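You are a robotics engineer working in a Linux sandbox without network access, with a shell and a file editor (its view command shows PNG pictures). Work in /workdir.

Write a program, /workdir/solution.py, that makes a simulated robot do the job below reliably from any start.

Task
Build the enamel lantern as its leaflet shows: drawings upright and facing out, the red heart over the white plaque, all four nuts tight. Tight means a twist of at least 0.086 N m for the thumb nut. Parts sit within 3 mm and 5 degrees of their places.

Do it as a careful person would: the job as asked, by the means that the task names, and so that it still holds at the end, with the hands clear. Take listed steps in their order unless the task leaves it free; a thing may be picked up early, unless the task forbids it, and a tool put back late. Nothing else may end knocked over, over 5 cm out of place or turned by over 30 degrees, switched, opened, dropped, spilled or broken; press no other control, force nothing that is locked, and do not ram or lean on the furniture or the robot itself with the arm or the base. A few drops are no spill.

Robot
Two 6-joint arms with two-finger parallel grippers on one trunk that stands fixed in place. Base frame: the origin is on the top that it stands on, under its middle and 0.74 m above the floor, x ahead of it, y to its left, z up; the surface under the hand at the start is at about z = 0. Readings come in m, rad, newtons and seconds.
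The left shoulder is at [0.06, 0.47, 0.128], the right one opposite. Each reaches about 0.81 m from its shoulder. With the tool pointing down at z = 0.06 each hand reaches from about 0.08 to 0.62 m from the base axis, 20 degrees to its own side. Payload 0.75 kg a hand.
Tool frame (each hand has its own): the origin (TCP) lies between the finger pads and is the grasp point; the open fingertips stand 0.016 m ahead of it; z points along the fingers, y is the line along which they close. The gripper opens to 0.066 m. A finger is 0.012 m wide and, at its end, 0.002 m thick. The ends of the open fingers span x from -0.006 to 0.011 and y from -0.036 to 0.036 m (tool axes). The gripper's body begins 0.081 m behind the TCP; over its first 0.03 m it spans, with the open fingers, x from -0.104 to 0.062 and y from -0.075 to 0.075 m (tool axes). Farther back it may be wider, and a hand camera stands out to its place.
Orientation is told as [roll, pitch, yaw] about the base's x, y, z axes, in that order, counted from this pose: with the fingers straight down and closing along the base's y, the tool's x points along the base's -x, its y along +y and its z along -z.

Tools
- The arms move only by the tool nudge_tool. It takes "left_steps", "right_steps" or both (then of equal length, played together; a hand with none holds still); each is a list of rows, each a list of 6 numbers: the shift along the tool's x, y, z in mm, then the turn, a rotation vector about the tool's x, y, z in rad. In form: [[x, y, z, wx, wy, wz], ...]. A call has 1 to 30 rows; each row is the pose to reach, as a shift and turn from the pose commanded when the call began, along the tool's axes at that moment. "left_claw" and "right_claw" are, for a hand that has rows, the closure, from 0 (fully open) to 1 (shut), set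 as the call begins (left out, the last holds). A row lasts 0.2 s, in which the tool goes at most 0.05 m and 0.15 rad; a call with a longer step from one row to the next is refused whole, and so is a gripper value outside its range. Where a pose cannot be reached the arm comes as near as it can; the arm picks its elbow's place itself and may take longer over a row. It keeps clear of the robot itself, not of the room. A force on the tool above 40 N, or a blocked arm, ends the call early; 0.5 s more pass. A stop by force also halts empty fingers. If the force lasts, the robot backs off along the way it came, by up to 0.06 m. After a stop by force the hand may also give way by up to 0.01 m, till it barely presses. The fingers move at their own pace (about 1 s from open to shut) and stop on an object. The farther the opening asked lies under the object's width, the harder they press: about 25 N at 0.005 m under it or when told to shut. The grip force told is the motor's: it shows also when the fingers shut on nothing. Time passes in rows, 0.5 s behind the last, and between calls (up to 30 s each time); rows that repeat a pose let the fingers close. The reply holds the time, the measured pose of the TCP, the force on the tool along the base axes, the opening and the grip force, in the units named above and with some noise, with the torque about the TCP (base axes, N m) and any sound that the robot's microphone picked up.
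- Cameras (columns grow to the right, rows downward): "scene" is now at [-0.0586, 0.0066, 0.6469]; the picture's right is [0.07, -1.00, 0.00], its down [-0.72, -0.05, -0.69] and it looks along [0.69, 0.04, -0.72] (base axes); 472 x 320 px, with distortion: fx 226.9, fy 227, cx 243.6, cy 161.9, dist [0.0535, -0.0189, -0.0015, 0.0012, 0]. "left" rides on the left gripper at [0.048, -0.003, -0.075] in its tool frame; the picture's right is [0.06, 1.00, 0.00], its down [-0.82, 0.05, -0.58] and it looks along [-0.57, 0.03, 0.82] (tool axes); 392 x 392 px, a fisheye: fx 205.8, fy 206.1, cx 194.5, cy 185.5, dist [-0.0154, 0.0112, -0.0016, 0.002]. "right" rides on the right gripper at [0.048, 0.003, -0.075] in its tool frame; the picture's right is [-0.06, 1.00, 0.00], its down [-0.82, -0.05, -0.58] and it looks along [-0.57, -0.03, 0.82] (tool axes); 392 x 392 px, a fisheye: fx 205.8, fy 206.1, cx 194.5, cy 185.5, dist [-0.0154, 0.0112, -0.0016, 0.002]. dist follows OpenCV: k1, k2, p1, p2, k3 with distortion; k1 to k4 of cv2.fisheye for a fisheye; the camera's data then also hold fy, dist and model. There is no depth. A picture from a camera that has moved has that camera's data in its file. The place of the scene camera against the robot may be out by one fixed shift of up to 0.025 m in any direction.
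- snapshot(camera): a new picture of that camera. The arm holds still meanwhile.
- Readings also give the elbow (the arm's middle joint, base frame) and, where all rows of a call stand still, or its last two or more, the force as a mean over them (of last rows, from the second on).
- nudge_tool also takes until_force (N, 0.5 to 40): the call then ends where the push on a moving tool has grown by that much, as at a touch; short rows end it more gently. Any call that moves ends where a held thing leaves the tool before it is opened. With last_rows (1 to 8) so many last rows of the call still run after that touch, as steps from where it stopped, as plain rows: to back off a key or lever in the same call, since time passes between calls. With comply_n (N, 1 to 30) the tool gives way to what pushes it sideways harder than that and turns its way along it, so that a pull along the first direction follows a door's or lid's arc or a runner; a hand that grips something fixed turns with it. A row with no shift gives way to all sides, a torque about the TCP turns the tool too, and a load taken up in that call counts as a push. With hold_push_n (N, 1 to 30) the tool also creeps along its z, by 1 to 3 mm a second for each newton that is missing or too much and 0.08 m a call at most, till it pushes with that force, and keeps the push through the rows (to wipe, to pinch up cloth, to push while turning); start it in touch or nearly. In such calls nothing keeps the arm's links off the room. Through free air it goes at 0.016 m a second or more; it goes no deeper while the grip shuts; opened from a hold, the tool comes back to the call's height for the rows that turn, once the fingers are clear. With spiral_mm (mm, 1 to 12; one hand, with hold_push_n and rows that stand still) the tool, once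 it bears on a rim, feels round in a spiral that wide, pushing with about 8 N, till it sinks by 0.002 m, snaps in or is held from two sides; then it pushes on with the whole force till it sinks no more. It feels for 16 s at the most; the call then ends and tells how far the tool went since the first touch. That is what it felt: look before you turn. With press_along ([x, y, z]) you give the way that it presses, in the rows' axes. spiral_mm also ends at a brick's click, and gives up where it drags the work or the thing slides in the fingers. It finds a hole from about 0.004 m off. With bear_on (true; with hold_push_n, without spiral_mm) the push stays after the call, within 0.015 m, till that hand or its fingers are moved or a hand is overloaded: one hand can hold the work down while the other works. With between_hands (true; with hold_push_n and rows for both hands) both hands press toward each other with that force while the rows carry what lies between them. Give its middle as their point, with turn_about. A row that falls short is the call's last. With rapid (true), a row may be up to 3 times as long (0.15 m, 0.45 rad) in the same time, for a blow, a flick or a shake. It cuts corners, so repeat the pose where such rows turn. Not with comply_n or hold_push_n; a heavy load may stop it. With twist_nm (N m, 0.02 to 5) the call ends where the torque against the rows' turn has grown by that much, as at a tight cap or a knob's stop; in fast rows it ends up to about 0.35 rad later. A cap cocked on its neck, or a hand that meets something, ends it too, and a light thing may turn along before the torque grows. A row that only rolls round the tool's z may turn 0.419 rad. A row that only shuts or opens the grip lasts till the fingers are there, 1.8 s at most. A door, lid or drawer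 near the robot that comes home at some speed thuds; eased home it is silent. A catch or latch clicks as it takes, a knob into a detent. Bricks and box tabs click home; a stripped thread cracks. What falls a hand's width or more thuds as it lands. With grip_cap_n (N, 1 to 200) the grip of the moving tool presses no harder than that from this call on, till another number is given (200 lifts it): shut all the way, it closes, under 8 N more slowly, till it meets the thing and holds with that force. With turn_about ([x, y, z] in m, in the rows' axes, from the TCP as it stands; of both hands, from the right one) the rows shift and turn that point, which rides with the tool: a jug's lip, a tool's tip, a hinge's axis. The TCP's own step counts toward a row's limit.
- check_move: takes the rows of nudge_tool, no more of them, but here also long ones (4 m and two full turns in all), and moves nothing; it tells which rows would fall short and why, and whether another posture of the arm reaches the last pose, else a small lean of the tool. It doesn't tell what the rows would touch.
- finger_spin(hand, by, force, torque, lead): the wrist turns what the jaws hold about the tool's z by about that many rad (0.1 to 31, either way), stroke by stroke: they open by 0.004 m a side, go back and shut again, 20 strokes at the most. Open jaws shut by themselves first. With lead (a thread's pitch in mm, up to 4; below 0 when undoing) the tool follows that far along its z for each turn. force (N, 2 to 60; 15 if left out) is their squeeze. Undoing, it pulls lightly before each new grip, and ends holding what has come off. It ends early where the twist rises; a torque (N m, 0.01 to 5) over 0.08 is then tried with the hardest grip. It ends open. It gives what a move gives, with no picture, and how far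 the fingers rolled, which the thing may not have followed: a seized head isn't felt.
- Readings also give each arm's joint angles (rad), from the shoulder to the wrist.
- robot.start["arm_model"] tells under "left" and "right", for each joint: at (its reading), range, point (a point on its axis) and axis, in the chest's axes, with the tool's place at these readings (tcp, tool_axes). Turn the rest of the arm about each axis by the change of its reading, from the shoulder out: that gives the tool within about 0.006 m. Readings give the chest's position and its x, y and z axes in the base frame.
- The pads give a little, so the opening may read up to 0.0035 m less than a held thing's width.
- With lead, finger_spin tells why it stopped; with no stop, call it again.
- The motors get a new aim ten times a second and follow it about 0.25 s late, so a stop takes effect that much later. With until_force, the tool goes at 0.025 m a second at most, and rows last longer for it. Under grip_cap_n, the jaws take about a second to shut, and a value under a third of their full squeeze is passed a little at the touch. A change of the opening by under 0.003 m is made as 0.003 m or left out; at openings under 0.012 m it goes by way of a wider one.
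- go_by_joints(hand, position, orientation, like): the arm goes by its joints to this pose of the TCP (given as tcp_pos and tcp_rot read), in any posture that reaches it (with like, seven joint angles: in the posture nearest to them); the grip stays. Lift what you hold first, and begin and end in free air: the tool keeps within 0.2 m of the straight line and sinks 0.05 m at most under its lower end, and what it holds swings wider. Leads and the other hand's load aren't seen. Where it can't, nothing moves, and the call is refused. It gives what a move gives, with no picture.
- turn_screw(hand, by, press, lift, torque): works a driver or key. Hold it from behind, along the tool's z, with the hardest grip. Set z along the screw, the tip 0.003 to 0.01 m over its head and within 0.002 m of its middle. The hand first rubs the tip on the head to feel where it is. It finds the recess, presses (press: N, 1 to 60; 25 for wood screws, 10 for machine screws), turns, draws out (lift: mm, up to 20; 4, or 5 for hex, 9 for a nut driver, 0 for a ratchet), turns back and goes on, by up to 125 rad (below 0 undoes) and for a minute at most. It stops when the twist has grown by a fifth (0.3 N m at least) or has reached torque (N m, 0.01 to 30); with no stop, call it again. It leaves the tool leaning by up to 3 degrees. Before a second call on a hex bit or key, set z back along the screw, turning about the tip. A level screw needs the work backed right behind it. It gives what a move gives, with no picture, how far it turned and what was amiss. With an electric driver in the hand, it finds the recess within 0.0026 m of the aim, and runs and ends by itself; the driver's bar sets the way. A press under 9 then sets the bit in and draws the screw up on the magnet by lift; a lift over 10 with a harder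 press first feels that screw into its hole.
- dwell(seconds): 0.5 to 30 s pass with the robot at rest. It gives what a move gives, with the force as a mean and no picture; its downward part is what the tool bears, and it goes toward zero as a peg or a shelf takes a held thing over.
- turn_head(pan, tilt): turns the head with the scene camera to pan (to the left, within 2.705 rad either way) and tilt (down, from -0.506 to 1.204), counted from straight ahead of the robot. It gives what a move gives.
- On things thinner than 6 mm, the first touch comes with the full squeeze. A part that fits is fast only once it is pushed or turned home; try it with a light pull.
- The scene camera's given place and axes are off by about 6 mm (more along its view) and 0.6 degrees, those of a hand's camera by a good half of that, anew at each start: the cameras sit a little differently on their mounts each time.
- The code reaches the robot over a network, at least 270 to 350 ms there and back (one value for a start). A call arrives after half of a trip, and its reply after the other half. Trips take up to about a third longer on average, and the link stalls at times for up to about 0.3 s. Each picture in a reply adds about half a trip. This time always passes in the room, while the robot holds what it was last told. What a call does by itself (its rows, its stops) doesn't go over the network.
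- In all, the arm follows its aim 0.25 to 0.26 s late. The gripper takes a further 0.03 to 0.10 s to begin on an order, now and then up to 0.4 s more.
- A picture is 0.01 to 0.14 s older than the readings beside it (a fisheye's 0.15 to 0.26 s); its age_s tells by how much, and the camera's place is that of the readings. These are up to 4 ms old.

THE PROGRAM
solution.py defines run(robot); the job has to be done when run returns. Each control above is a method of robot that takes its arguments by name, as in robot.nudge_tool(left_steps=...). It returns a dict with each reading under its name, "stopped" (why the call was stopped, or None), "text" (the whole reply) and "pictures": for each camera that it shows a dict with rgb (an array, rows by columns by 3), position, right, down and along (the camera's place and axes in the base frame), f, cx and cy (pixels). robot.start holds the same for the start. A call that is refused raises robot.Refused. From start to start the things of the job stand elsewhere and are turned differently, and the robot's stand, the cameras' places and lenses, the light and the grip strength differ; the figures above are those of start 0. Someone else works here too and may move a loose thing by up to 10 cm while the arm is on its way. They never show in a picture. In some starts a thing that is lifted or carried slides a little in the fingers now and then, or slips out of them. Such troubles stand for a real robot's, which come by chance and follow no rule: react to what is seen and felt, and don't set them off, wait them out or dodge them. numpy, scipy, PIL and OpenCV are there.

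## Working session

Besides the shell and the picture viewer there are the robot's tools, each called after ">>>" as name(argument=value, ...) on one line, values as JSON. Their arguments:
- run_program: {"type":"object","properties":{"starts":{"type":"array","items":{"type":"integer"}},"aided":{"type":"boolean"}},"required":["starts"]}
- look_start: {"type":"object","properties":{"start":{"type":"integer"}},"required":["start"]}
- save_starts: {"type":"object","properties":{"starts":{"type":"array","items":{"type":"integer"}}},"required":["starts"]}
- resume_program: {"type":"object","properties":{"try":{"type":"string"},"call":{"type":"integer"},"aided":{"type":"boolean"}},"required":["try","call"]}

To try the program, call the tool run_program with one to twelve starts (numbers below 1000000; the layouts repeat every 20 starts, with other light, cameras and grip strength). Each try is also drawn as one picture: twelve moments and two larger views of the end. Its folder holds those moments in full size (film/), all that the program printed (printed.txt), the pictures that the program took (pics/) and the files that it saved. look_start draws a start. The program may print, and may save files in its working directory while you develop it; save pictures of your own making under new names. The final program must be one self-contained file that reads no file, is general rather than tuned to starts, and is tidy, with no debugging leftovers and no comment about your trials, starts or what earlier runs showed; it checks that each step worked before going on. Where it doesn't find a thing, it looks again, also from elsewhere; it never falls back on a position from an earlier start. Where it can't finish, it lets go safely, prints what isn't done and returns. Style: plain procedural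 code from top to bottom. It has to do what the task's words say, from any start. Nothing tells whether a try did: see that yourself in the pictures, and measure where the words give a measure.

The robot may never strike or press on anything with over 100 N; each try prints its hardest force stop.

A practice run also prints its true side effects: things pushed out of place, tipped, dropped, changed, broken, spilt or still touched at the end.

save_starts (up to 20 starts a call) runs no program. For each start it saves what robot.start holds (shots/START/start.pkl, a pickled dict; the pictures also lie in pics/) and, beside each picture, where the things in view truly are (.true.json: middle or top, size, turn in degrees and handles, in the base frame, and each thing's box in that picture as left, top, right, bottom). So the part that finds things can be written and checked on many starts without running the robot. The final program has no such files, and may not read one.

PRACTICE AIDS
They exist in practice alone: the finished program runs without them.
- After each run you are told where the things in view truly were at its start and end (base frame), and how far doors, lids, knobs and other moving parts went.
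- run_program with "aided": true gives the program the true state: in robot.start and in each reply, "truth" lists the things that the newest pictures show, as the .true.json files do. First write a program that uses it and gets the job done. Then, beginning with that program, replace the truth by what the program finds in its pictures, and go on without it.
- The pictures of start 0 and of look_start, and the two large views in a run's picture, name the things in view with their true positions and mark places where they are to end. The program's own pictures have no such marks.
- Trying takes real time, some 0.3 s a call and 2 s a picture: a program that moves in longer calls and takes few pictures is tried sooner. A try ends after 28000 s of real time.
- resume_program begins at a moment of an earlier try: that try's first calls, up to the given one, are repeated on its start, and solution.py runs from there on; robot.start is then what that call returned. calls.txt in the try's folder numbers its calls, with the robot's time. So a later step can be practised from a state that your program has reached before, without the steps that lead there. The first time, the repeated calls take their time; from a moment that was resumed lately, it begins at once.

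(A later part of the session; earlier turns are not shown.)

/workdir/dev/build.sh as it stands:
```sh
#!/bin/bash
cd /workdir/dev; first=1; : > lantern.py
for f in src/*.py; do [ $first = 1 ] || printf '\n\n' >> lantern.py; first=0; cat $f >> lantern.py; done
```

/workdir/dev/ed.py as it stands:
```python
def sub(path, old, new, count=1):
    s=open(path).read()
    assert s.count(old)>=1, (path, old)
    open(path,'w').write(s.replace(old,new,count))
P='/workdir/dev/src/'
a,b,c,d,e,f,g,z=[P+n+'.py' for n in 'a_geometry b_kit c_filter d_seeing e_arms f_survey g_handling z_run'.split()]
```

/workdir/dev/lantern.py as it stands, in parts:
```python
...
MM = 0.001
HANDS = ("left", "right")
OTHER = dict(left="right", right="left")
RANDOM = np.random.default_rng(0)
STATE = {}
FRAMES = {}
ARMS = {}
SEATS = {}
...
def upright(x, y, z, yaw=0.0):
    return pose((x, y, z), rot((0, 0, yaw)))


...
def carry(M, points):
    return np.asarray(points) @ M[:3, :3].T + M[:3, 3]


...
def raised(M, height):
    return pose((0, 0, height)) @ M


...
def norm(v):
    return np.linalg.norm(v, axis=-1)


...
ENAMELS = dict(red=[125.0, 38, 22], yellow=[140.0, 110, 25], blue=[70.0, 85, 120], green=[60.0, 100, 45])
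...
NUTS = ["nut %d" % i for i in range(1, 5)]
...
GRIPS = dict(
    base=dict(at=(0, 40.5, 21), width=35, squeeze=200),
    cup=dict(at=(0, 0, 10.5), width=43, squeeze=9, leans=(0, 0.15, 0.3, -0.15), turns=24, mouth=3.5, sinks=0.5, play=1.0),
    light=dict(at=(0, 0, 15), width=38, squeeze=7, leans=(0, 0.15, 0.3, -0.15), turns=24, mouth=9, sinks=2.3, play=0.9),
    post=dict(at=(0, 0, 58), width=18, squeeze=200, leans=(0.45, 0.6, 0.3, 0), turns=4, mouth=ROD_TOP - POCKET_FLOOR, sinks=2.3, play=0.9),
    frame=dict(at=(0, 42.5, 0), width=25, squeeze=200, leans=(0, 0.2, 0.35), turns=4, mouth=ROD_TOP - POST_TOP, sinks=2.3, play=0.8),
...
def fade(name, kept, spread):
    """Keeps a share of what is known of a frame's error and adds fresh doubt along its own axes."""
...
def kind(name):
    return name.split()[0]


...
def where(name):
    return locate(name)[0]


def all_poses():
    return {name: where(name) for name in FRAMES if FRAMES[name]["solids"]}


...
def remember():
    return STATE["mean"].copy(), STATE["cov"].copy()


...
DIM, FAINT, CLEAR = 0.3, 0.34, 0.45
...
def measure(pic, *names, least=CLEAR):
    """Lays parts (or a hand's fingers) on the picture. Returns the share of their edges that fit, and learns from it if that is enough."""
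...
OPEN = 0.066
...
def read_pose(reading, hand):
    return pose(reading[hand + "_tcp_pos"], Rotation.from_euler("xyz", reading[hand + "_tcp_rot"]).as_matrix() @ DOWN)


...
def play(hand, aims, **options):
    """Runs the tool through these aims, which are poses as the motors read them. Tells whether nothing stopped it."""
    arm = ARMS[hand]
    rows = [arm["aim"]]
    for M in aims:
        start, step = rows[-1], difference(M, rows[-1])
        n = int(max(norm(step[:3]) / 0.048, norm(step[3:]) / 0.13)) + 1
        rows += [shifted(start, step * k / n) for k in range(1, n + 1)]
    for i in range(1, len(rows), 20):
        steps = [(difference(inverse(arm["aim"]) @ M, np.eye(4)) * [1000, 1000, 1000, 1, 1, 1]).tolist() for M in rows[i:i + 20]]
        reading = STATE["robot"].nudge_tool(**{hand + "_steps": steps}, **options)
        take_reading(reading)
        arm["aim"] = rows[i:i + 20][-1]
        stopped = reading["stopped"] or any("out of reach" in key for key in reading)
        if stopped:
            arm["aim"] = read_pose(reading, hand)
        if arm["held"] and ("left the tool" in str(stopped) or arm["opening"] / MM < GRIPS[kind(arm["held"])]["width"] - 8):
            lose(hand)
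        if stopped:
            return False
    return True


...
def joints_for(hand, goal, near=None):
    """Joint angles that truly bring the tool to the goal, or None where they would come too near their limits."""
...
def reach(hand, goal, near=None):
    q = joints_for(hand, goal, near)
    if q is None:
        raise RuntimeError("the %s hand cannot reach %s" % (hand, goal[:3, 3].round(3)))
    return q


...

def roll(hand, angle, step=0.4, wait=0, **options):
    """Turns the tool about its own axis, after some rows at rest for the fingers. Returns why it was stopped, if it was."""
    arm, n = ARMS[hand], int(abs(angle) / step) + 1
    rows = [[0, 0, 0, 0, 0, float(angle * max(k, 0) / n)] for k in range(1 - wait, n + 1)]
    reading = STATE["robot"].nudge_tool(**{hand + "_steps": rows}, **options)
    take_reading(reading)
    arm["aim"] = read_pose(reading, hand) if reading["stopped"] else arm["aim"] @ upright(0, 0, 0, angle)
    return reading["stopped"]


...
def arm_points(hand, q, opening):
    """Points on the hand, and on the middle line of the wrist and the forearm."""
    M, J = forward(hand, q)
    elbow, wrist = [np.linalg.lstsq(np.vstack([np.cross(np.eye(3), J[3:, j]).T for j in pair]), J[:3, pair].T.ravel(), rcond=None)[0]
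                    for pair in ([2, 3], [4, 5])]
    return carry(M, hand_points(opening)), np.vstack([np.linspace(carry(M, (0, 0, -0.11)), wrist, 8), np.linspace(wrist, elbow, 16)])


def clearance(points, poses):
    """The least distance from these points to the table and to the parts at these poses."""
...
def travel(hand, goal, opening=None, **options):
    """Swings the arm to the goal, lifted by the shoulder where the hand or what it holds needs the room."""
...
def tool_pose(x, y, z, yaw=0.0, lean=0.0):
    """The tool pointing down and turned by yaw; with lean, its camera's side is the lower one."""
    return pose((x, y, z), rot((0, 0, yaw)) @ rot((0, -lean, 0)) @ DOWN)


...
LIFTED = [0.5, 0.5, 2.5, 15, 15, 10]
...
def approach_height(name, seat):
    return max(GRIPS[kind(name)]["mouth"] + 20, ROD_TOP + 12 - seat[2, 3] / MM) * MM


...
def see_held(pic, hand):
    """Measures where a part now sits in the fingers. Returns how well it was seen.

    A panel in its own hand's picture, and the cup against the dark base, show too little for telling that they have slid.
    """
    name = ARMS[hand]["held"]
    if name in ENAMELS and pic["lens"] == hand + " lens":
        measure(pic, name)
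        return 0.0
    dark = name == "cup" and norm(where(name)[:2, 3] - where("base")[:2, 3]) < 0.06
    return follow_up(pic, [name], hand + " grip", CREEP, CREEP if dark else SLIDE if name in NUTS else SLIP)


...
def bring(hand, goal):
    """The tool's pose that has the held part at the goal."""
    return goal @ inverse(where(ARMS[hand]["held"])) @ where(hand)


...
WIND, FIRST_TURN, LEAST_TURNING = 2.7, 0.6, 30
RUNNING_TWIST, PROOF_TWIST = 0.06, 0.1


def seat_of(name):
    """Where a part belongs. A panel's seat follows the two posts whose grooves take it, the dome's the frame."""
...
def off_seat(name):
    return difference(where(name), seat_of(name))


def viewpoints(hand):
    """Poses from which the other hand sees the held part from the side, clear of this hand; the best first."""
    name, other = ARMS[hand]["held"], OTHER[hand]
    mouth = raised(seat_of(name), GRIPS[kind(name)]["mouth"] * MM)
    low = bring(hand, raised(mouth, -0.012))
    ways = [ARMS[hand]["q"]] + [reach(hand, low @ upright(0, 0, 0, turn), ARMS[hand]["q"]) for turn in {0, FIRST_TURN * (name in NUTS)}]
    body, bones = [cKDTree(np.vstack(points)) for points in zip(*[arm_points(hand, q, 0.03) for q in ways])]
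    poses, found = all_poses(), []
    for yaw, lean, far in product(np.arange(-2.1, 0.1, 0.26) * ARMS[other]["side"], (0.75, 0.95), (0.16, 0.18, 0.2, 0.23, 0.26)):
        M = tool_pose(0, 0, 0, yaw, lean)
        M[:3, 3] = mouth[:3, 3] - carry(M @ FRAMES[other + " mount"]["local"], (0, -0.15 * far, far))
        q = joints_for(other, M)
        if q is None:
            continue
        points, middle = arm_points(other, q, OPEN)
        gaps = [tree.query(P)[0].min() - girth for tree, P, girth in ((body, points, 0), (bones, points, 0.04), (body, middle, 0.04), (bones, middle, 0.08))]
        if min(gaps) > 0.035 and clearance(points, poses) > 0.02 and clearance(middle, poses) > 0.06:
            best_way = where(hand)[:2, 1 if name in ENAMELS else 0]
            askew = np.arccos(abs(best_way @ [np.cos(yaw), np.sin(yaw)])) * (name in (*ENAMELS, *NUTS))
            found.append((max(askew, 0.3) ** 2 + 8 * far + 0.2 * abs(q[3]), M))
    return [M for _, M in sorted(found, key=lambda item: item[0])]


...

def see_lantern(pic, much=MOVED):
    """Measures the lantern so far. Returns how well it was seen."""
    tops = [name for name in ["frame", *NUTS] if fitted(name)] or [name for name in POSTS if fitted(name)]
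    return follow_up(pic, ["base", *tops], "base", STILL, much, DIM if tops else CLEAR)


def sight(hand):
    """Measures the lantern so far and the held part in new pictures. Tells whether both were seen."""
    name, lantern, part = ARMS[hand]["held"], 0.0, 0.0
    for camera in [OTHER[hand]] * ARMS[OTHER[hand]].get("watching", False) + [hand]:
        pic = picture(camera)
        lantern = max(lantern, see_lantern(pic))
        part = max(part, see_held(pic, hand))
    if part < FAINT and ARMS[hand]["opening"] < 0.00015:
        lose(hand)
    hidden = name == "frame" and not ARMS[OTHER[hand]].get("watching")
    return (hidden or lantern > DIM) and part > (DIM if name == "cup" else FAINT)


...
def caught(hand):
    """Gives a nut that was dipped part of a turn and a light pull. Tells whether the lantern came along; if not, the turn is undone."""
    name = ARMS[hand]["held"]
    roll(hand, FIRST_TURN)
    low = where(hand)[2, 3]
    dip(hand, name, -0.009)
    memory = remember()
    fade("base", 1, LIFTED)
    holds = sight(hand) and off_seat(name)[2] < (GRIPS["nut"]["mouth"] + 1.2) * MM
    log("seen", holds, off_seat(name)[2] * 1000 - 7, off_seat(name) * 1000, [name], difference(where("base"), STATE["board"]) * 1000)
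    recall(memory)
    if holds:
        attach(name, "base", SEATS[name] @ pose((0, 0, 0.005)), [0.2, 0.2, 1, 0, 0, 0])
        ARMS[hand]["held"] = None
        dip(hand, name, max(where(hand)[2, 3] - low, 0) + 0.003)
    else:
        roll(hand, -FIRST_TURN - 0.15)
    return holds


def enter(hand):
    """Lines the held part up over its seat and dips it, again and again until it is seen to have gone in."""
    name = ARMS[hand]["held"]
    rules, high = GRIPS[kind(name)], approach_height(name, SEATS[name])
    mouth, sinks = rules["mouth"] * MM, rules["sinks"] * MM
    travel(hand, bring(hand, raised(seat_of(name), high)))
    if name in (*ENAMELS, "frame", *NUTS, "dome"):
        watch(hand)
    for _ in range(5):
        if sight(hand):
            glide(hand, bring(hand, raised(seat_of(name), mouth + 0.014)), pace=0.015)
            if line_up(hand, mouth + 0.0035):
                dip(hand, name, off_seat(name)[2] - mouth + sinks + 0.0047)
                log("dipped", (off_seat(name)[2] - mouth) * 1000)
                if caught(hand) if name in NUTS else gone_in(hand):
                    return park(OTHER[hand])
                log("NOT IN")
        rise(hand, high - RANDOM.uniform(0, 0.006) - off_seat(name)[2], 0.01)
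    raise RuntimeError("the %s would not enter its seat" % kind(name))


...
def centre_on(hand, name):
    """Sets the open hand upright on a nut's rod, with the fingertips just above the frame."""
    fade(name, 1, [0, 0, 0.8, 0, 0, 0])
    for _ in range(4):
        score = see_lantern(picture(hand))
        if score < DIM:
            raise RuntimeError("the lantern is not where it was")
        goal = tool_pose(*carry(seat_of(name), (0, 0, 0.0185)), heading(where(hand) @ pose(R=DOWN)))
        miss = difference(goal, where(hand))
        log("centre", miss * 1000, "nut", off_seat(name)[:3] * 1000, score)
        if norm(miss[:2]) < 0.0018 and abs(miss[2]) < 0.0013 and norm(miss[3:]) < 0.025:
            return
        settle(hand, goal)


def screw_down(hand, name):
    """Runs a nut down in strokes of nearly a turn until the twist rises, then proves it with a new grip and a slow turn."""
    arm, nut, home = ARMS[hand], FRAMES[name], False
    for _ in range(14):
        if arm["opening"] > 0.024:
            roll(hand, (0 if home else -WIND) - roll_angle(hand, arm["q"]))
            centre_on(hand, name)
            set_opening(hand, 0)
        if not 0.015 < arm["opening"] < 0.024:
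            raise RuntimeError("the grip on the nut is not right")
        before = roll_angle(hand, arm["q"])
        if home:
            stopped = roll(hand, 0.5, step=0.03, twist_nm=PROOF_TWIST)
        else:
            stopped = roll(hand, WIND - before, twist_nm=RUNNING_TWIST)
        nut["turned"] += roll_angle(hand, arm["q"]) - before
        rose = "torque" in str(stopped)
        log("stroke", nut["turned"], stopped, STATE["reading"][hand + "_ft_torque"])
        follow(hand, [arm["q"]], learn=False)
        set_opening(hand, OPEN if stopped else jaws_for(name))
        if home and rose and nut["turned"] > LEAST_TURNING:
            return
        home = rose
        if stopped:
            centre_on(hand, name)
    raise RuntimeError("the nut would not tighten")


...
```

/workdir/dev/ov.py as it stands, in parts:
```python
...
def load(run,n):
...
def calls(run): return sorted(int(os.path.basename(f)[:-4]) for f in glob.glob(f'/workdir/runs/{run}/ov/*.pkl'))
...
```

```bash
cd /workdir/dev; cat > nutdips.py <<'E'
import sys,re,glob,numpy as np
def vec(s): return np.array([float(x) for x in s.replace(',',' ').split()])
for run in sorted(glob.glob('/workdir/runs/'+sys.argv[1]),key=lambda r:int(r.split('start')[1])):
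    L=open(run+'/log.txt').read().split('\n'); on=False; dips=[]; op=''
    for i,l in enumerate(L):
        if 'CHECKPOINT' in l: on='nut' in l; tag=l.split()[-1]; n=0
        if not on: continue
        if 'line_up' in l: m=re.search(r'line_up nut \d \[(.*?)\] sd \[(.*?)\]',l); lu=vec(m[1]); sd=vec(m[2]); n+=1
        if re.search(r'\] dip ',l): m=re.search(r'dip (\w) .*?at \[(.*?)\] miss \[(.*?)\].*op (\S+)',l); dips.append((m[1],vec(m[2]),vec(m[3]),m[4]))
        if re.search(r'\] settle ',l): m=re.search(r'at \[(.*?)\] miss \[(.*?)\].*op (\S+)',l); st=vec(m[1]); op=m[3]
        if 'dipped' in l: dp=float(l.split()[-1])
        if '] seen' in l:
            m=re.search(r'seen (\w+) (\S+) \[(.*?)\] base\[(.*?)\].*?nut\d\[(.*?)\]\(\[(.*?)\]',l)
            if not m: print(l[:150]); continue
            d,u=dips[-2:]
            print(run.split('start')[1].rjust(2),l.split()[0][1:].rjust(4),tag,d[0],n,m[1][0],'lu',lu[:3],'op',op,d[3],u[3],'dipxy',(d[1]-st).round(1),'dp %.1f'%dp,'pull',(u[1]-d[1]).round(1),'est',vec(m[3])[:3],'err',(vec(m[5])-vec(m[4])).round(1),'z',vec(m[6])[2]); n=0
E
python nutdips.py '035_*' | sed -E 's/ +/ /g; s/\[ /[/g; s/ \]/]/g'
```

```text
 3 532 nut11 r 5 T lu [0.2 -0.8 1.4] op 18.9 18.9 18.9 dipxy [1.7 -0.3 -3.9] dp -1.8 pull [-0.7 1.4 0.5] est [1.1 1.2 7.3] err [1. 0.8 3.2] z 0.115
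 3 643 nut12 l 6 T lu [-0.1 -0.1 0.4] op 19.0 19.0 19.0 dipxy [-0.5 0.2 -4.9] dp -1.7 pull [2. -1.5 0.3] est [1.9 1.6 4.2] err [2.3 2.4 0.3] z 0.115
 3 756 nut13 l 4 T lu [-0.7 -0.2 0.2] op 18.9 18.9 18.9 dipxy [0.8 -1.1 -2.5] dp 0.8 pull [0.6 0.7 -1.1] est [0.4 0.7 6.] err [0.2 1.3 2.1] z 0.116
 3 852 nut14 l 3 T lu [0.2 -0.3 -0.6] op 19.0 19.0 19.0 dipxy [0.3 0.1 -5.3] dp -1.2 pull [-0.2 0. 0.4] est [0.4 0.9 5.5] err [-81.1 8.5 6.6] z 0.11
 7 581 nut11 r 7 F lu [-0.3 -0.8 1.3] op 18.9 18.9 18.9 dipxy [0.5 0.3 -2.3] dp -0.1 pull [0.8 0.8 9.1] est [1.8 2.8 15.9] err [-1.4 -0.4 1.9] z 0.126
 7 599 nut11 r 3 F lu [-0.1 0.4 0.8] op 18.9 18.9 18.9 dipxy [0.2 -0.2 -4.8] dp -2.2 pull [1.7 0.9 7.2] est [0.5 1.7 13.6] err [-0.2 -0.1 2.4] z 0.123
 7 620 nut11 r 4 T lu [0.5 0.6 0.] op 18.9 18.9 18.9 dipxy [0.4 0.7 -5.] dp -1.4 pull [1.2 -0.7 0.7] est [-0.5 0.4 6.6] err [-0.5 0.3 2.6] z 0.115
 7 732 nut12 r 4 T lu [-0. -0.9 0.4] op 18.7 18.7 18.7 dipxy [0.5 -0.3 -5.4] dp -2.3 pull [0.8 -0.6 0.7] est [-0.6 0.6 5.9] err [-0.2 -0.1 2.2] z 0.116
 7 838 nut13 l 6 T lu [0.4 -0.4 -1.6] op 18.7 18.7 18.7 dipxy [1. -0.9 -6.] dp -0.9 pull [0.6 -0.4 0.3] est [0.1 0.9 6.2] err [0. 0.5 2.3] z 0.115
 7 950 nut14 l 5 T lu [-0.4 -0.6 -0.2] op 18.9 18.9 18.9 dipxy [-0.2 -0.5 -5.5] dp -1.8 pull [0.4 0.2 0.1] est [0. 0.9 6.3] err [-81.7 4.6 7.4] z 0.11
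11 576 nut11 r 3 T lu [-0.1 0.5 0.2] op 19.1 18.8 18.8 dipxy [0.4 0.4 -5.] dp -1.8 pull [0.9 -1.1 0.1] est [-0.2 -0.1 6.1] err [0.1 0.4 2.2] z 0.115
11 697 nut12 r 4 F lu [0. 0.1 0.6] op 19.1 18.5 18.5 dipxy [0.5 1.1 -3.1] dp -0.2 pull [0.5 -1.1 7.6] est [-0.7 -0.4 14.8] err [0. 0.4 3.9] z 0.124
11 718 nut12 r 4 T lu [0.3 0.1 1.7] op 18.5 18.5 18.5 dipxy [0.8 0.7 -2.9] dp -1.1 pull [0.5 -1. 0.6] est [-0.5 -0.3 6.1] err [0.5 -0.2 2.6] z 0.116
11 815 nut13 l 3 F lu [0.7 -0.1 -0.3] op 19.1 19.1 19.1 dipxy [1.1 -0.5 -4.3] dp -0.5 pull [-0.6 -0.1 10.2] est [0.3 0. 17.3] err [-1.2 0.7 4.2] z 0.126
11 833 nut13 l 3 F lu [0.6 0. -1.5] op 18.5 17.2 16.8 dipxy [0.3 -1. -5.2] dp -0.2 pull [-2.6 0.8 0.2] est [-1.4 -1.2 8.6] err [-1.3 -1.3 4.6] z 0.115
11 885 nut13 l 3 T lu [-0.1 -0.5 -0.4] op 18.8 18.5 18.5 dipxy [1.4 0.9 -5.] dp -1.1 pull [-1.7 1.2 0.1] est [-0.3 0.6 6.3] err [-64.5 -67.8 103.1] z 0.014
11 1002 nut14 l 3 T lu [-0.2 -0.7 1.] op 18.5 18.5 18.5 dipxy [0.2 -1.1 -2.9] dp -0.4 pull [0.9 0. 0.] est [-0. 0.3 5.9] err [-0.1 0. 2.] z 0.115
13 462 nut11 l 3 F lu [-0.2 -0.2 -0.1] op 18.7 18.9 18.7 dipxy [0.5 0. -6.] dp -2.5 pull [-0.4 -0.3 5.5] est [0.9 2.1 11.7] err [1.4 1.7 -0.7] z 0.124
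13 480 nut11 l 3 F lu [0.2 0.7 1.5] op 18.7 18.7 18.7 dipxy [0.6 -0.4 -2.9] dp -0.8 pull [0.3 0.4 6.1] est [1.8 -1.4 12.9] err [1.8 1.5 1.8] z 0.124
13 501 nut11 l 4 F lu [0.8 0.1 -0.8] op 18.7 18.7 18.7 dipxy [-0.2 -0.3 -5.5] dp -1.3 pull [1.3 0.3 8.9] est [-0.1 -1.7 19.5] err [-1.3 -1.1 6.4] z 0.125
13 522 nut11 l 4 F lu [-0.1 0.5 -2.4] op 18.7 18.7 18.7 dipxy [-0.3 0. -5.8] dp 0.2 pull [-1.2 -1.1 5.6] est [1.1 -1.6 11.5] err [1.9 2.1 1.4] z 0.122
13 543 nut11 l 4 F lu [-0.5 0.6 1.] op 18.7 18.7 18.7 dipxy [-0.1 -0.1 -3.5] dp -0.8 pull [-0.6 -1.6 7.5] est [1. -4. 14.7] err [0.9 0.7 2.7] z 0.124
13 576 nut11 l 4 F lu [0.2 0. 0.2] op 18.5 18.5 18.7 dipxy [0.7 -0.1 -4.9] dp -1.5 pull [-3. 1.2 9.8] est [-0.5 0.7 17.3] err [-0.3 0. 2.3] z 0.126
13 606 nut11 l 7 T lu [0.3 -0.5 -0.5] op 18.7 18.5 18.7 dipxy [0.8 -1.1 -4.1] dp 0.1 pull [-1.9 -0.1 0.5] est [0.5 0.6 5.6] err [0.8 0.8 1.6] z 0.115
13 712 nut12 l 3 T lu [-0.5 0.5 -0.6] op 18.7 18.7 18.7 dipxy [-0.7 -0.4 -5.9] dp -1.8 pull [-0.1 0.1 0.] est [2.3 1.3 4.8] err [1.5 0.9 0.7] z 0.115
13 821 nut13 l 5 T lu [0.2 -0.9 0.5] op 18.7 18.7 18.7 dipxy [-0.2 0.3 -4.2] dp -1.1 pull [0.7 -0.5 0.4] est [0.4 1.3 5.6] err [0.5 1.7 1.7] z 0.115
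13 922 nut14 l 4 T lu [0.6 -0.6 0.9] op 18.9 18.7 18.7 dipxy [0.3 -0.1 -3.5] dp -0.9 pull [0.4 -0.1 0.1] est [0.3 0.9 6.1] err [-0.3 1.2 2.2] z 0.115
15 497 nut11 r 2 F lu [0.1 -0.1 1.5] op 18.5 18.5 18.5 dipxy [0. 0.5 -4.] dp -2.0 pull [0.9 0.2 8.4] est [1.4 3.5 15.2] err [-1.2 0. 1.2] z 0.125
15 518 nut11 r 4 F lu [-0.4 -0.4 -0.8] op 18.5 18.5 18.5 dipxy [-0.6 0.9 -5.5] dp -1.2 pull [1.6 -0.1 7.1] est [0.2 2.3 12.6] err [-2.4 -0.2 0.7] z 0.124
15 533 nut11 r 2 T lu [0.1 0.3 -0.7] op 18.5 18.8 18.8 dipxy [-0.4 -0.2 -5.9] dp -1.6 pull [1.8 -0.6 -0.3] est [-1.3 0.3 5.1] err [-1.2 1. 0.8] z 0.117
15 647 nut12 r 4 T lu [-0.2 0.8 -0.5] op 18.5 18.5 18.8 dipxy [-0.2 1.1 -6.4] dp -2.3 pull [0.6 -0.5 1.7] est [-0.4 0.1 5.1] err [-1.1 0.1 0.6] z 0.116
15 736 nut13 l 2 F lu [-0.1 0.4 -0.5] op 18.8 18.8 18.8 dipxy [1.1 -0.3 -5.4] dp -1.4 pull [0.1 -0.1 9.] est [0.3 0.8 15.6] err [-0.2 0.4 3.5] z 0.125
15 760 nut13 l 5 T lu [0.7 -0.4 0.2] op 18.8 18.8 18.8 dipxy [0.7 0.1 -3.7] dp -0.6 pull [0.5 -0.4 0.] est [0.5 1.1 5.4] err [0.4 1. 1.5] z 0.115
15 847 nut14 l 2 T lu [-0.1 -0.4 -1.7] op 18.8 18.8 18.8 dipxy [-0.2 -0.3 -6.7] dp -1.4 pull [-0.2 0.1 0.1] est [0.1 0.8 6.] err [-81.7 2.9 7.] z 0.11
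17 672 nut11 r 5 T lu [-0.4 0.6 -0.6] op 19.1 18.7 18.7 dipxy [-0.3 0.4 -5.3] dp -1.1 pull [-0.2 -0.4 0.3] est [0.3 0.7 6.3] err [-0.2 -0.4 2.4] z 0.116
17 794 nut12 r 4 F lu [-0.4 -0.1 1.4] op 18.7 18.7 18.7 dipxy [0.6 0.4 -1.6] dp 0.3 pull [0.5 -0.5 9.4] est [2. 0.7 16.8] err [-1.7 0.9 1.9] z 0.126
17 812 nut12 r 3 T lu [0.6 0.1 0.4] op 18.7 18.3 18.7 dipxy [0.4 0.9 -4.2] dp -1.1 pull [0.9 0.4 2.3] est [-0.5 0.6 6.5] err [-0.4 1.6 1.2] z 0.117
17 914 nut13 l 4 T lu [0.2 -0.3 0.2] op 19.1 18.7 18.7 dipxy [1.2 -0.6 -4.7] dp -1.3 pull [-0.9 0.5 0.7] est [-0.5 0.9 6.4] err [-0.7 1. 1.7] z 0.116
17 1025 nut14 l 6 T lu [-0.1 0.7 -0.8] op 18.7 18.7 18.7 dipxy [-0.3 0.2 -5.3] dp -0.9 pull [-0.5 0.2 0.] est [-0.3 0.5 6.5] err [6.6 83. 7.5] z 0.11
19 501 nut11 r 4 T lu [0.7 -0.3 -0.] op 18.9 18.7 18.7 dipxy [1.1 -0.2 -5.9] dp -2.3 pull [1. 0.1 0.4] est [-0.2 0.6 6.2] err [-0.5 0.3 2.1] z 0.115
19 618 nut12 r 4 T lu [-0.1 0.2 -1.5] op 18.9 18.9 18.9 dipxy [-0.4 0.3 -5.9] dp -0.9 pull [-0.2 0.8 0.1] est [-0.8 -0.2 5.8] err [-1. -0.5 1.8] z 0.115
19 704 nut13 l 2 T lu [0.3 0.2 -2.8] op 18.9 18.9 18.9 dipxy [0.8 -0.4 -7.5] dp -1.3 pull [-0.8 0.4 0.] est [0.1 0.6 5.5] err [-0.1 1.4 1.7] z 0.115
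19 818 nut14 l 4 T lu [0.4 -0.7 -0.2] op 18.9 18.7 18.7 dipxy [0.7 -1.5 -4.4] dp -0.8 pull [-0.4 0.2 -0.1] est [0. 0.3 6.2] err [-3.5 82.9 7.1] z 0.11
20 543 nut11 r 3 F lu [-0.4 -0.5 -1.1] op 18.9 18.9 18.9 dipxy [0.4 -0.8 -5.3] dp -0.6 pull [-0.1 0.9 7.1] est [0.9 0.9 15.1] err [0.7 -0.1 4.1] z 0.124
20 567 nut11 r 5 T lu [0.2 -0.6 1.5] op 18.9 18.6 18.6 dipxy [1.4 -0.1 -3.1] dp -1.0 pull [-0.3 -0.3 0.4] est [0.6 0.2 6.6] err [-0.7 -0.4 2.8] z 0.115
20 667 nut12 l 4 T lu [0.5 0. 0.3] op 18.9 18.6 18.6 dipxy [-0.5 -1. -4.9] dp -1.9 pull [-0.1 0.9 0.3] est [0.4 0.9 4.7] err [1.2 1.3 1.1] z 0.115
20 778 nut13 l 4 F lu [0.2 0.4 -0.7] op 18.6 18.6 18.6 dipxy [0.7 -1.5 -3.3] dp 1.0 pull [1.8 0.3 8.9] est [1.3 -0.2 17.9] err [-0.2 0.5 3.] z 0.127
20 799 nut13 l 4 T lu [0.2 -0.1 -2.1] op 18.2 18.2 18.2 dipxy [0.4 0.1 -5.1] dp 0.4 pull [-0.4 0.3 0.1] est [0. -0. 6.9] err [0.3 -0.7 3.] z 0.115
20 891 nut14 l 5 T lu [-0.5 0.7 -0.] op 18.6 18.6 18.6 dipxy [-0.5 0.7 -4.7] dp -1.2 pull [0.2 0.2 0.3] est [0.1 0.1 6.3] err [-75.7 31.3 7.4] z 0.111
24 485 nut11 r 4 F lu [0.1 -0.8 -0.3] op 18.5 18.5 18.5 dipxy [-0.2 0.6 -4.2] dp -0.4 pull [1.9 0.3 5.6] est [1.2 3. 11.8] err [-2.1 -0.2 0.8] z 0.123
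24 506 nut11 r 4 T lu [-0.5 -0.3 1.] op 18.5 18.5 18.7 dipxy [1.2 -0.5 -5.9] dp -3.3 pull [0.9 0.6 0.6] est [-1.2 -0.1 4.3] err [-1.8 -1.1 -0.5] z 0.116
24 629 nut12 r 3 T lu [-0.2 0.5 0.] op 18.4 18.4 18.4 dipxy [0.1 0.1 -3.1] dp 0.2 pull [-0.1 -0.1 1.9] est [0.1 -0.2 7.1] err [0. -0.9 2.6] z 0.117
24 732 nut13 l 5 T lu [0.5 -0.1 -0.6] op 18.5 18.5 18.5 dipxy [0.7 -0.4 -4.8] dp -0.7 pull [-0.6 0.5 0.3] est [0.3 0.1 6.5] err [0.6 -0.5 2.5] z 0.115
24 845 nut14 l 4 F lu [-0.1 0.6 -0.2] op 18.9 18.9 18.9 dipxy [-0.3 -1. -3.3] dp 0.4 pull [-1. 0.1 7.2] est [-1.8 -2.3 15.6] err [0.7 -0.5 2.6] z 0.124
24 863 nut14 l 3 T lu [0.5 -0.3 -0.2] op 18.7 18.5 18.5 dipxy [0.2 -0.7 -5.3] dp -1.6 pull [-0.2 0.4 -0.1] est [0.2 0.2 6.1] err [-0.3 0.3 2.] z 0.115
30 561 nut11 r 3 T lu [-0.4 0. -0.5] op 18.2 18.2 18.2 dipxy [0.1 0. -5.7] dp -1.7 pull [-0.9 -1.1 0.1] est [-0.5 -1. 6.4] err [-1.1 -0.8 2.8] z 0.115
30 674 nut12 r 3 T lu [-0.6 0.4 1.3] op 19.0 18.6 18.6 dipxy [-0.4 0.2 -4.1] dp -1.7 pull [0.4 0. 3.3] est [-0.9 -0.3 5.3] err [0.6 -0.6 -0.5] z 0.118
30 758 nut13 l 3 T lu [-0.3 -0.2 0.5] op 19.0 19.0 19.0 dipxy [0.1 -0.1 -3.5] dp -0.5 pull [-0.4 0.1 0.2] est [0. 0.5 5.6] err [-0.1 0.3 1.6] z 0.115
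30 865 nut14 l 4 T lu [0.2 -0.5 -0.2] op 19.0 18.6 18.6 dipxy [0. -0.1 -4.] dp -0.4 pull [0.2 -0.6 0.2] est [-0.2 0.2 6.8] err [7.1 82.2 7.8] z 0.11
36 778 nut11 r 9 T lu [0.3 -1.3 0.1] op 18.7 18.7 18.7 dipxy [1.5 -1.1 -4.9] dp -1.5 pull [-1.4 1.7 0.1] est [-0.6 0.1 5.6] err [-0.8 0.4 1.8] z 0.115
36 867 nut12 l 2 T lu [-0. -0.5 -2.7] op 19.1 19.1 19.1 dipxy [-0.5 -0.6 -9.3] dp -3.1 pull [-0.4 0.2 -0.1] est [1.7 1.9 3.3] err [1. 1.9 -0.8] z 0.115
36 978 nut13 l 6 T lu [0.7 0.3 0.1] op 18.7 18.3 18.7 dipxy [1.6 -0.1 -5.2] dp -1.8 pull [-0.6 -0.1 0.2] est [0.1 0.6 6.1] err [-0.2 -0.1 2.1] z 0.115
36 1088 nut14 l 4 T lu [-0.4 -0.1 0.4] op 18.7 18.7 18.7 dipxy [-0.7 -0.1 -3.9] dp -0.8 pull [0.5 0. 0.6] est [0.3 0.7 5.9] err [15.8 81.6 6.9] z 0.11
```

```bash
cd /workdir/dev; grep -E "CHECKPOINT (red|blue|yellow)" ../runs/035_start30/log.txt ../runs/035_start3/log.txt; awk '/CHECKPOINT red/{p=1} /CHECKPOINT blue/{p=0} p' ../runs/035_start30/log.txt | grep -E "line_up|seen|dip|NOT|pic|plan|travel" | sed -E 's/ +/ /g; s/\[ /[/g; s/ sd .*//' | cut -c1-210 | head -100
```

```text
../runs/035_start30/log.txt:[211 462s] CHECKPOINT yellow6
../runs/035_start30/log.txt:[250 555s] CHECKPOINT red7
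../runs/035_start30/log.txt:[370 790s] CHECKPOINT blue8
../runs/035_start3/log.txt:[206 463s] CHECKPOINT yellow6
../runs/035_start3/log.txt:[295 644s] CHECKPOINT red7
../runs/035_start3/log.txt:[334 743s] CHECKPOINT blue8
[250 555s] plan red right [345.7 -283.2 71.7 333. -295.3 1559.7]
[253 568s] travel r 33 at [329.8 -281.9 119.2] miss [-1.1 -1.2 1.6] dq [-8.4 -12.2 7.3 14. -4.4 -7.3] F [1.9 1. 0. ] op 65.7
[254 568s] pic right red=0.75
[256 576s] travel r 24 at [320.1 -283.1 116.2] miss [-1.4 0.9 -0.4] dq [1.4 -0.6 3.3 6.3 -0.3 -4.4] F [-0.1 1.2 -0.7] op 65.7
[257 576s] pic right red=0.50
[263 596s] travel r 19 at [189.3 -41.1 182.2] miss [1.2 -1.8 -0.6] dq [4.4 -0.6 0.7 -22.1 5.3 10. ] F [0.3 -3.4 -2.3] op 0.4
[265 606s] travel l 34 at [69.1 85.9 125.6] miss [2.8 3.6 -5.4] dq [-4. 6.4 5.2 16. 5. -10.9] F [-1.1 -1.6 -1.8] op 66.1
[266 606s] pic left lantern=0.60 red=0.88
[267 606s] pic right lantern=0.53 red=0.40
[269 610s] pic left lantern=0.61 red=0.72
[270 610s] line_up red [-1.7 -0.9 -10.7 3.3 14.2 6.4]
[270 610s] pic right lantern=0.51 red=0.39
[272 615s] pic left lantern=0.62 red=0.70
[273 615s] line_up red [-0.5 -0.3 -0. 0.3 5.2 1.8]
[273 615s] pic right lantern=0.49 red=0.28
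[275 621s] pic left lantern=0.60 red=0.73
[276 621s] line_up red [1.9 0.3 0.4 4.6 -0.1 -2.1]
[276 621s] pic right lantern=0.50 red=0.40
[278 627s] pic left lantern=0.61 red=0.76
[279 627s] line_up red [-1.1 0.3 0.6 -0.1 -0.6 1.4]
[279 627s] pic right lantern=0.52 red=0.37
[281 632s] pic left lantern=0.60 red=0.70
[282 632s] line_up red [0.6 -0.1 -0.4 -3.5 2.4 -2.2]
[282 632s] pic right lantern=0.51 red=0.23
[283 637s] dip r 6 at [187.4 -38.6 156.6] miss [0.1 1.5 8.2] dq [0.4 -14.1 -4.5 1.3 -2.8 1.8] F [-1.5 -3.2 4.7] op 0.4
[283 637s] dipped 1.1934396835587002
[284 637s] pic left lantern=0.62 red=0.76
[285 637s] seen True 1.330143000031427 [-0.4 2.2 71.3 0.8 0.5 0.3] base[-2.2 -1. -0.7]([0.231, -0.036, 0.057], [0.006, 0.109], -91.0, 0) red[-2.5 -2. 1.6]([0.19, -0.032, 0.129], [0.094, 0.164], -91.0, 0)
[285 637s] NOT IN
[285 637s] pic right lantern=0.52 red=0.19
[287 641s] pic left lantern=0.63 red=0.81
[288 641s] pic right lantern=0.51 red=0.29
[290 645s] pic left lantern=0.60 red=0.76
[291 645s] line_up red [-0.9 -1.1 -10.6 0.1 1.3 -1.2]
[291 645s] pic right lantern=0.50 red=0.34
[293 651s] pic left lantern=0.62 red=0.73
[294 651s] line_up red [2. 1.3 -1.2 -1.2 -1.4 -2.2]
[294 651s] pic right lantern=0.52 red=0.36
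[296 656s] pic left lantern=0.63 red=0.69
[297 656s] line_up red [-1.4 1. 0.9 4.1 -0.3 6.1]
[297 656s] pic right lantern=0.51 red=0.33
[299 662s] pic left lantern=0.62 red=0.66
[300 662s] line_up red [-1. 0. -0.1 -3.4 1.2 2.5]
[300 662s] pic right lantern=0.52 red=0.35
[302 668s] pic left lantern=0.63 red=0.77
[303 668s] line_up red [-0.7 1.8 2. 8.4 -2.1 5.8]
[303 668s] pic right lantern=0.51 red=0.25
[305 673s] pic left lantern=0.62 red=0.74
[306 673s] line_up red [-0.7 -0. -0.1 -0.9 -0.9 1.6]
[306 673s] pic right lantern=0.51 red=0.25
[307 678s] dip r 6 at [188.2 -39.9 153.4] miss [-0.3 0.3 5. ] dq [0.9 -10. -1.5 -0.2 -0.1 1.2] F [-0.3 -2.1 1. ] op 0.4
[307 678s] dipped -2.03252716899778
[308 678s] pic left lantern=0.64 red=0.74
[309 678s] seen True -1.963393650946486 [0.4 0.5 68. -9.6 5.5 -1.7] base[-2.4 -1. -0.7]([0.231, -0.036, 0.057], [0.006, 0.109], -91.0, 0) red[-2.9 -1.6 2.3]([0.191, -0.034, 0.126], [0.09, 0.161], -91.0, 1)
[309 678s] NOT IN
[309 678s] pic right lantern=0.52 red=0.30
[311 682s] pic left lantern=0.62 red=0.79
[312 682s] pic right lantern=0.51 red=0.31
[314 686s] pic left lantern=0.61 red=0.73
[315 686s] line_up red [0.5 -0.2 -11.9 -0.2 -0.3 -2. ]
[315 686s] pic right lantern=0.52 red=0.25
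[317 691s] pic left lantern=0.62 red=0.69
[318 691s] line_up red [-0.5 -0.1 0.6 1.2 1.9 1.3]
[318 691s] pic right lantern=0.50 red=0.31
[319 696s] dip r 5 at [188.2 -39.1 156.7] miss [0.1 1. 8.3] dq [-0.5 -16.7 -1.2 2.9 -5.1 -0.5] F [-0.5 -2.9 3.7] op 0.4
[319 696s] dipped 1.4033192574176845
[320 696s] pic left lantern=0.63 red=0.78
[321 696s] seen True 1.3047835258514908 [0.9 1.9 71.3 -0.3 -0.5 -3.1] base[-2.5 -0.9 -0.7]([0.231, -0.036, 0.057], [0.006, 0.109], -91.0, 0) red[-2.6 -2.2 1.6]([0.191, -0.032, 0.129], [0.094, 0.164], -91.0, 0)
[321 696s] NOT IN
[321 696s] pic right lantern=0.52 red=0.26
[323 700s] pic left lantern=0.62 red=0.91
[324 700s] pic right lantern=0.51 red=0.40
[326 704s] pic left lantern=0.62 red=0.72
[327 704s] line_up red [0.5 1. -10.9 0.7 -0.9 0.6]
[327 704s] pic right lantern=0.54 red=0.27
[329 709s] pic left lantern=0.63 red=0.69
[330 709s] line_up red [-0.4 1. 1.3 4.8 -0.9 -0.7]
[330 709s] pic right lantern=0.51 red=0.30
[332 715s] pic left lantern=0.61 red=0.69
[333 715s] line_up red [-0.8 0.3 -0.1 -0.9 2.1 1.8]
[333 715s] pic right lantern=0.54 red=0.26
[335 720s] pic left lantern=0.62 red=0.67
[336 720s] line_up red [-0.6 -0.1 0.8 0.3 -1.3 0.3]
[336 720s] pic right lantern=0.51 red=0.29
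[337 725s] dip r 5 at [187.7 -39.8 155.9] miss [-0.3 0.5 7.6] dq [1.9 -14.1 -4. -2.4 2.3 2.6] F [-0.6 -2.7 4. ] op 0.4
[337 725s] dipped 0.5380847245483045
[338 725s] pic left lantern=0.63 red=0.74
[339 725s] seen True 0.5085572436197054 [0.5 0.7 70.5 -6.4 2.1 0.1] base[-2.7 -0.9 -0.8]([0.231, -0.036, 0.057], [0.006, 0.109], -91.0, 0) red[-3.2 -2.3 1.7]([0.191, -0.033, 0.128], [0.093, 0.163], -91.0, 0)
[339 725s] NOT IN
[339 725s] pic right lantern=0.50 red=0.31
[341 729s] pic left lantern=0.62 red=0.87
[342 729s] pic right lantern=0.53 red=0.37
[344 733s] pic left lantern=0.62 red=0.75
[345 733s] line_up red [3. -0.1 -10.1 0.3 -0.1 -6.3]
[345 733s] pic right lantern=0.53 red=0.31
[347 739s] pic left lantern=0.61 red=0.73
[348 739s] line_up red [-1.1 -0.3 -1. -5.1 3.2 0.7]
[348 739s] pic right lantern=0.53 red=0.25
[350 744s] pic left lantern=0.63 red=0.78
[351 744s] line_up red [1.6 1.2 0.3 1.8 -2.7 -3.1]
```

```bash
cd /workdir/dev; cp -r src src_035; python - <<'E'
from ed import *
sub(g,'''    A panel in its own hand's picture, and the cup against the dark base, show too little for telling that they have slid.
    """
    name = ARMS[hand]["held"]
    if name in ENAMELS and pic["lens"] == hand + " lens":
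        measure(pic, name)
        return 0.0
''','''    A panel or the frame seen edge on, and the cup against the dark base, show too little for telling that they have slid.
    """
    name, own = ARMS[hand]["held"], pic["lens"] == hand + " lens"
    if name in ENAMELS if own else name == "frame":
        measure(pic, name, least=CLEAR if own else DIM)
        return 0.0
''')
sub(g,'''    """Measures the lantern so far and the held part in new pictures. Tells whether both were seen."""
''','''    """Measures the lantern so far and the held part in new pictures. Tells whether both were seen.

    The frame hides the lantern from the hand that holds it.
    """
''')
sub(g,'''        lantern = max(lantern, see_lantern(pic))
''','''        if (name, camera) != ("frame", hand):
            lantern = max(lantern, see_lantern(pic))
''')
s=open(g).read()
i=s.index('def viewpoints(hand):'); j=s.index('def see_lantern(')
s=s[:i]+'''def gap_to(trees, hand, q):
    """How far an arm stays from the other one, whose hand and middle line the trees hold."""
    return min(tree.query(points)[0].min() - 0.04 * (i + j) for i, tree in enumerate(trees) for j, points in enumerate(arm_points(hand, q, OPEN)))


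def viewpoint(hand):
    """The best pose from which the other hand sees the held part from the side and that it reaches clear of this hand; or None."""
    name, other = ARMS[hand]["held"], OTHER[hand]
    mouth = raised(seat_of(name), GRIPS[kind(name)]["mouth"] * MM)
    low = bring(hand, raised(mouth, -0.012))
    ways = [ARMS[hand]["q"]] + [reach(hand, low @ upright(0, 0, 0, turn), ARMS[hand]["q"]) for turn in {0, FIRST_TURN * (name in NUTS)}]
    trees = [cKDTree(np.vstack(points)) for points in zip(*[arm_points(hand, q, 0.03) for q in ways])]
    poses, found = all_poses(), []
    for yaw, lean, far in product(np.arange(-2.1, 0.1, 0.26) * ARMS[other]["side"], (0.75, 0.95), (0.16, 0.18, 0.2, 0.23, 0.26)):
        M = tool_pose(0, 0, 0, yaw, lean)
        M[:3, 3] = mouth[:3, 3] - carry(M @ FRAMES[other + " mount"]["local"], (0, -0.15 * far, far))
        q = joints_for(other, M)
        if q is None or gap_to(trees, other, q) < 0.035:
            continue
        points, middle = arm_points(other, q, OPEN)
        if clearance(points, poses) > 0.02 and clearance(middle, poses) > 0.06:
            best_way = where(hand)[:2, 1 if name in ENAMELS else 0]
            askew = np.arccos(abs(best_way @ [np.cos(yaw), np.sin(yaw)])) * (name in (*ENAMELS, *NUTS))
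            found.append((max(askew, 0.3) ** 2 + 8 * far + 0.2 * abs(q[3]) + RANDOM.uniform(0, 0.2) * STATE["attempt"], q, M))
    for _, q, M in sorted(found, key=lambda item: item[0]):
        if all(gap_to(trees, other, passing) > 0.03 for passing in np.linspace(ARMS[other]["q"], q, 20)):
            return M
    return None


def watch(hand):
    view = viewpoint(hand)
    if view is not None:
        ARMS[OTHER[hand]]["watching"] = True
        travel(OTHER[hand], view, OPEN)


'''+s[j:]
open(g,'w').write(s)
sub(e,'''        if stopped:
            arm["aim"] = read_pose(reading, hand)
        if arm["held"]''','''        for halted in HANDS if "blocked" in str(stopped) else [hand] if stopped else []:
            ARMS[halted]["aim"] = read_pose(reading, halted)
        if arm["held"]''')
sub(g,'''    """Gives a nut that was dipped part of a turn and a light pull. Tells whether the lantern came along; if not, the turn is undone."""
''','''    """Gives a nut that was dipped part of a turn and a light pull. Tells whether the thread held; if not, the turn is undone."""
''')
sub(g,'''    memory = remember()
    fade("base", 1, LIFTED)
    holds = sight(hand) and off_seat(name)[2] < (GRIPS["nut"]["mouth"] + 1.2) * MM
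''','''    risen, memory = where(hand)[2, 3] - low, remember()
    fade("base", 1, LIFTED)
    holds = risen < 0.0035 or sight(hand) and off_seat(name)[2] < (GRIPS["nut"]["mouth"] + 1.2) * MM
''')
sub(g,'''max(where(hand)[2, 3] - low, 0) + 0.003)''','''max(risen, 0) + 0.003)''')
sub(g,'''mouth + 0.014)), pace=0.015)''','''mouth + 0.014)), pace=0.004)''')
sub(g,'''(0, 0, 0.0185))''','''(0, 0, 0.021))''')
sub(g,'''    """Sets the open hand upright on a nut's rod, with the fingertips just above the frame."""''','''    """Sets the open hand upright on a nut's rod, with the fingertips clear of the frame."""''')
sub(g,'''RUNNING_TWIST, PROOF_TWIST = 0.06, 0.1
''','''RUNNING_TWIST, PROOF_TWIST, LEAST_PROOF = 0.06, 0.14, 0.105
''')
sub(g,'''    """Runs a nut down in strokes of nearly a turn until the twist rises, then proves it with a new grip and a slow turn."""
''','''    """Runs a nut down in strokes of nearly a turn until the twist rises, then tightens it with a new grip and a slow turn.

    Where the pads or the lantern give way before the full twist is reached, a smaller one will do.
    """
''')
sub(g,'''roll(hand, 0.5, step=0.03, twist_nm=PROOF_TWIST)''','''roll(hand, 0.65, step=0.03, twist_nm=STATE.get("proof", PROOF_TWIST))''')
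sub(g,'''        if home and rose and nut["turned"] > LEAST_TURNING:
            return
''','''        if home and nut["turned"] > LEAST_TURNING:
            if rose:
                return
            STATE["proof"] = LEAST_PROOF
''')
sub(e,'''def roll(hand, angle, step=0.4, wait=0, **options):
    """Turns the tool about its own axis, after some rows at rest for the fingers. Returns why it was stopped, if it was."""
    arm, n = ARMS[hand], int(abs(angle) / step) + 1
    rows = [[0, 0, 0, 0, 0, float(angle * max(k, 0) / n)] for k in range(1 - wait, n + 1)]
''','''def roll(hand, angle, step=0.4, **options):
    """Turns the tool about its own axis. Returns why it was stopped, if it was."""
    arm, n = ARMS[hand], int(abs(angle) / step) + 1
    rows = [[0, 0, 0, 0, 0, float(angle * k / n)] for k in range(1, n + 1)]
''')
E
grep -n "wait=" src/*.py; bash build.sh; cat > t_w.py <<'E'
import sys,glob,time,re; sys.path.insert(0,'/workdir/dev')
import numpy as np, lantern as L, ov
from lantern import *
L.log=lambda *a:None
np.set_printoptions(precision=0,suppress=True)
for run in sorted(glob.glob('/workdir/runs/035_*')):
    run=run.split('/')[-1]; seen=set(); out=[]
    for n in ov.calls(run):
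        import pickle
        d=pickle.load(open(f'/workdir/runs/{run}/ov/{n:03d}.pkl','rb'))
        for hand in HANDS:
            name=d['A'][hand]['held']
            if name and name not in seen and name in d['E'] and name in (*ENAMELS,'frame',*NUTS,'dome') and (d['A'][OTHER[hand]].get('watching') or name=='dome'):
                seen.add(name); ov.load(run,n); other=OTHER[hand]; old=where(other); STATE['attempt']=0
                if not ARMS[other].get('watching'): ARMS[hand]['q']=reach(hand,bring(hand,raised(seat_of(name),approach_height(name,SEATS[name]))))
                x,y,_=ARMS[other]['points'][0]; ARMS[other]['q']=reach(other,tool_pose(x+.25,y,.26))
                t=time.process_time(); M=viewpoint(hand)
                out.append('%s:%s'%(name[:3],'NONE' if M is None else '%.0f'%(norm(M[:3,3]-old[:3,3])*1000) if name!='dome' else M[:3,3]*1000))
    print(run,' '.join(out),flush=True)
E
python t_w.py
```

```text
035_start11 yel:2 red:22 blu:3 gre:47 fra:5 nut:28 nut:15 nut:3 nut:8 dom:[ 237. -124.  161.]
035_start13 yel:2 red:61 blu:7 gre:32 fra:6 nut:2 nut:61 nut:62 nut:4 dom:[ 252. -115.  134.]
035_start15 yel:2 red:99 blu:4 gre:7 fra:7 nut:2 nut:4 nut:2 nut:2 dom:[ 169. -152.  161.]
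035_start17 yel:4 red:31 blu:6 gre:30 fra:3 nut:5 nut:3 nut:2 nut:3 dom:[ 221. -141.  161.]
035_start19 yel:2 red:20 blu:3 gre:6 fra:4 nut:6 nut:6 nut:3 nut:4 dom:[ 230. -137.  161.]
035_start20 yel:2 red:62 blu:6 gre:26 fra:4 nut:4 nut:40 nut:9 nut:2 dom:[283. -79. 130.]
035_start24 yel:2 red:2 blu:1 gre:29 fra:1 nut:1 nut:2 nut:2 nut:42 dom:[ 296. -164.  134.]
035_start3 yel:1 red:31 blu:2 gre:28 fra:4 nut:4 nut:2 nut:10 nut:2 dom:[258. -78. 129.]
035_start30 yel:2 red:7 blu:7 gre:23 fra:3 nut:2 nut:2 nut:2 nut:1 dom:[ 187. -172.  134.]
035_start36 yel:2 red:84 blu:2 gre:66 fra:2 nut:6 nut:52 nut:7 nut:4 dom:[ 244. -124.  134.]
035_start7 yel:1 red:21 blu:32 gre:1 fra:2 nut:3 nut:30 nut:23 nut:3 dom:[ 357. -126.  129.]
035_start8 yel:2 red:103 blu:1 gre:3 fra:7
```

```bash
cd /workdir/dev; python - <<'E'
s=open('t_w.py').read()
s=s.replace("L.log=lambda *a:None","""L.log=lambda *a:None
import inspect
src=inspect.getsource(L.viewpoint); i=src.index('    for _, q, M in sorted')
exec(src[:i]+'    return [(c,min(gap_to(trees, other, p) for p in np.linspace(ARMS[other]["q"], q, 30)),gap_to(trees,other,q)) for c,q,M in sorted(found,key=lambda i:i[0])[:12]]',L.__dict__); viewpoint=L.viewpoint""")
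i=s.index("                out.append(")
j=s.index("    print(run")
s=s[:i]+"""                k=[i for i,m in enumerate(M) if m[1]>.03]; out.append('%s:%.0f/%.0f%s'%(name[:3],M[0][1]*1000,M[0][2]*1000,'' if k and k[0]==0 else '(+%.2f)'%(M[k[0]][0]-M[0][0]) if k else '(none)'))
"""+s[j:]
open('t_w2.py','w').write(s)
E
python t_w2.py
```

```text
035_start11 yel:54/54 red:25/47(+0.16) blu:38/38 gre:13/43(+0.05) fra:41/41 nut:41/41 nut:37/37 nut:47/47 nut:48/48 dom:1/43(+0.05)
035_start13 yel:42/44 red:14/69(+0.46) blu:37/37 gre:10/37(+0.24) fra:43/43 nut:31/39 nut:27/36(+0.24) nut:49/52 nut:50/54 dom:44/44
035_start15 yel:46/46 red:32/43 blu:42/42 gre:38/59 fra:50/50 nut:42/42 nut:46/46 nut:51/51 nut:48/51 dom:2/46(+0.08)
035_start17 yel:43/43 red:21/50(+0.23) blu:37/37 gre:19/53(+0.24) fra:46/46 nut:55/55 nut:54/54 nut:56/56 nut:55/55 dom:2/41(+0.02)
035_start19 yel:48/48 red:9/39(+0.31) blu:44/44 gre:31/67 fra:39/39 nut:48/48 nut:59/59 nut:37/37 nut:50/52 dom:2/38(+0.01)
035_start20 yel:42/42 red:7/44(+0.46) blu:41/41 gre:15/54(+0.21) fra:39/39 nut:38/38 nut:8/36(+0.08) nut:41/41 nut:39/39 dom:2/44(+0.17)
035_start24 yel:39/39 red:48/48 blu:41/41 gre:29/62(+0.23) fra:38/38 nut:55/55 nut:57/57 nut:52/53 nut:47/51 dom:20/37(+0.10)
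035_start3 yel:40/40 red:26/43(+0.23) blu:37/37 gre:12/46(+0.09) fra:40/40 nut:51/51 nut:38/38 nut:37/37 nut:35/35 dom:18/44(+0.02)
035_start30 yel:45/45 red:52/114 blu:42/42 gre:23/48(+0.12) fra:43/43 nut:50/50 nut:35/35 nut:58/58 nut:53/53 dom:1/39(+0.28)
035_start36 yel:39/42 red:4/37(+0.38) blu:37/37 gre:9/61(+0.47) fra:42/42 nut:56/56 nut:6/39(+0.09) nut:43/43 nut:57/57 dom:1/38(+0.29)
035_start7 yel:37/37 red:21/54(+0.16) blu:35/35 gre:36/65 fra:36/36 nut:55/55 nut:35/35 nut:53/53 nut:49/50 dom:44/44
035_start8 yel:46/46 red:29/37(+0.00) blu:35/35 gre:32/50 fra:46/46
```

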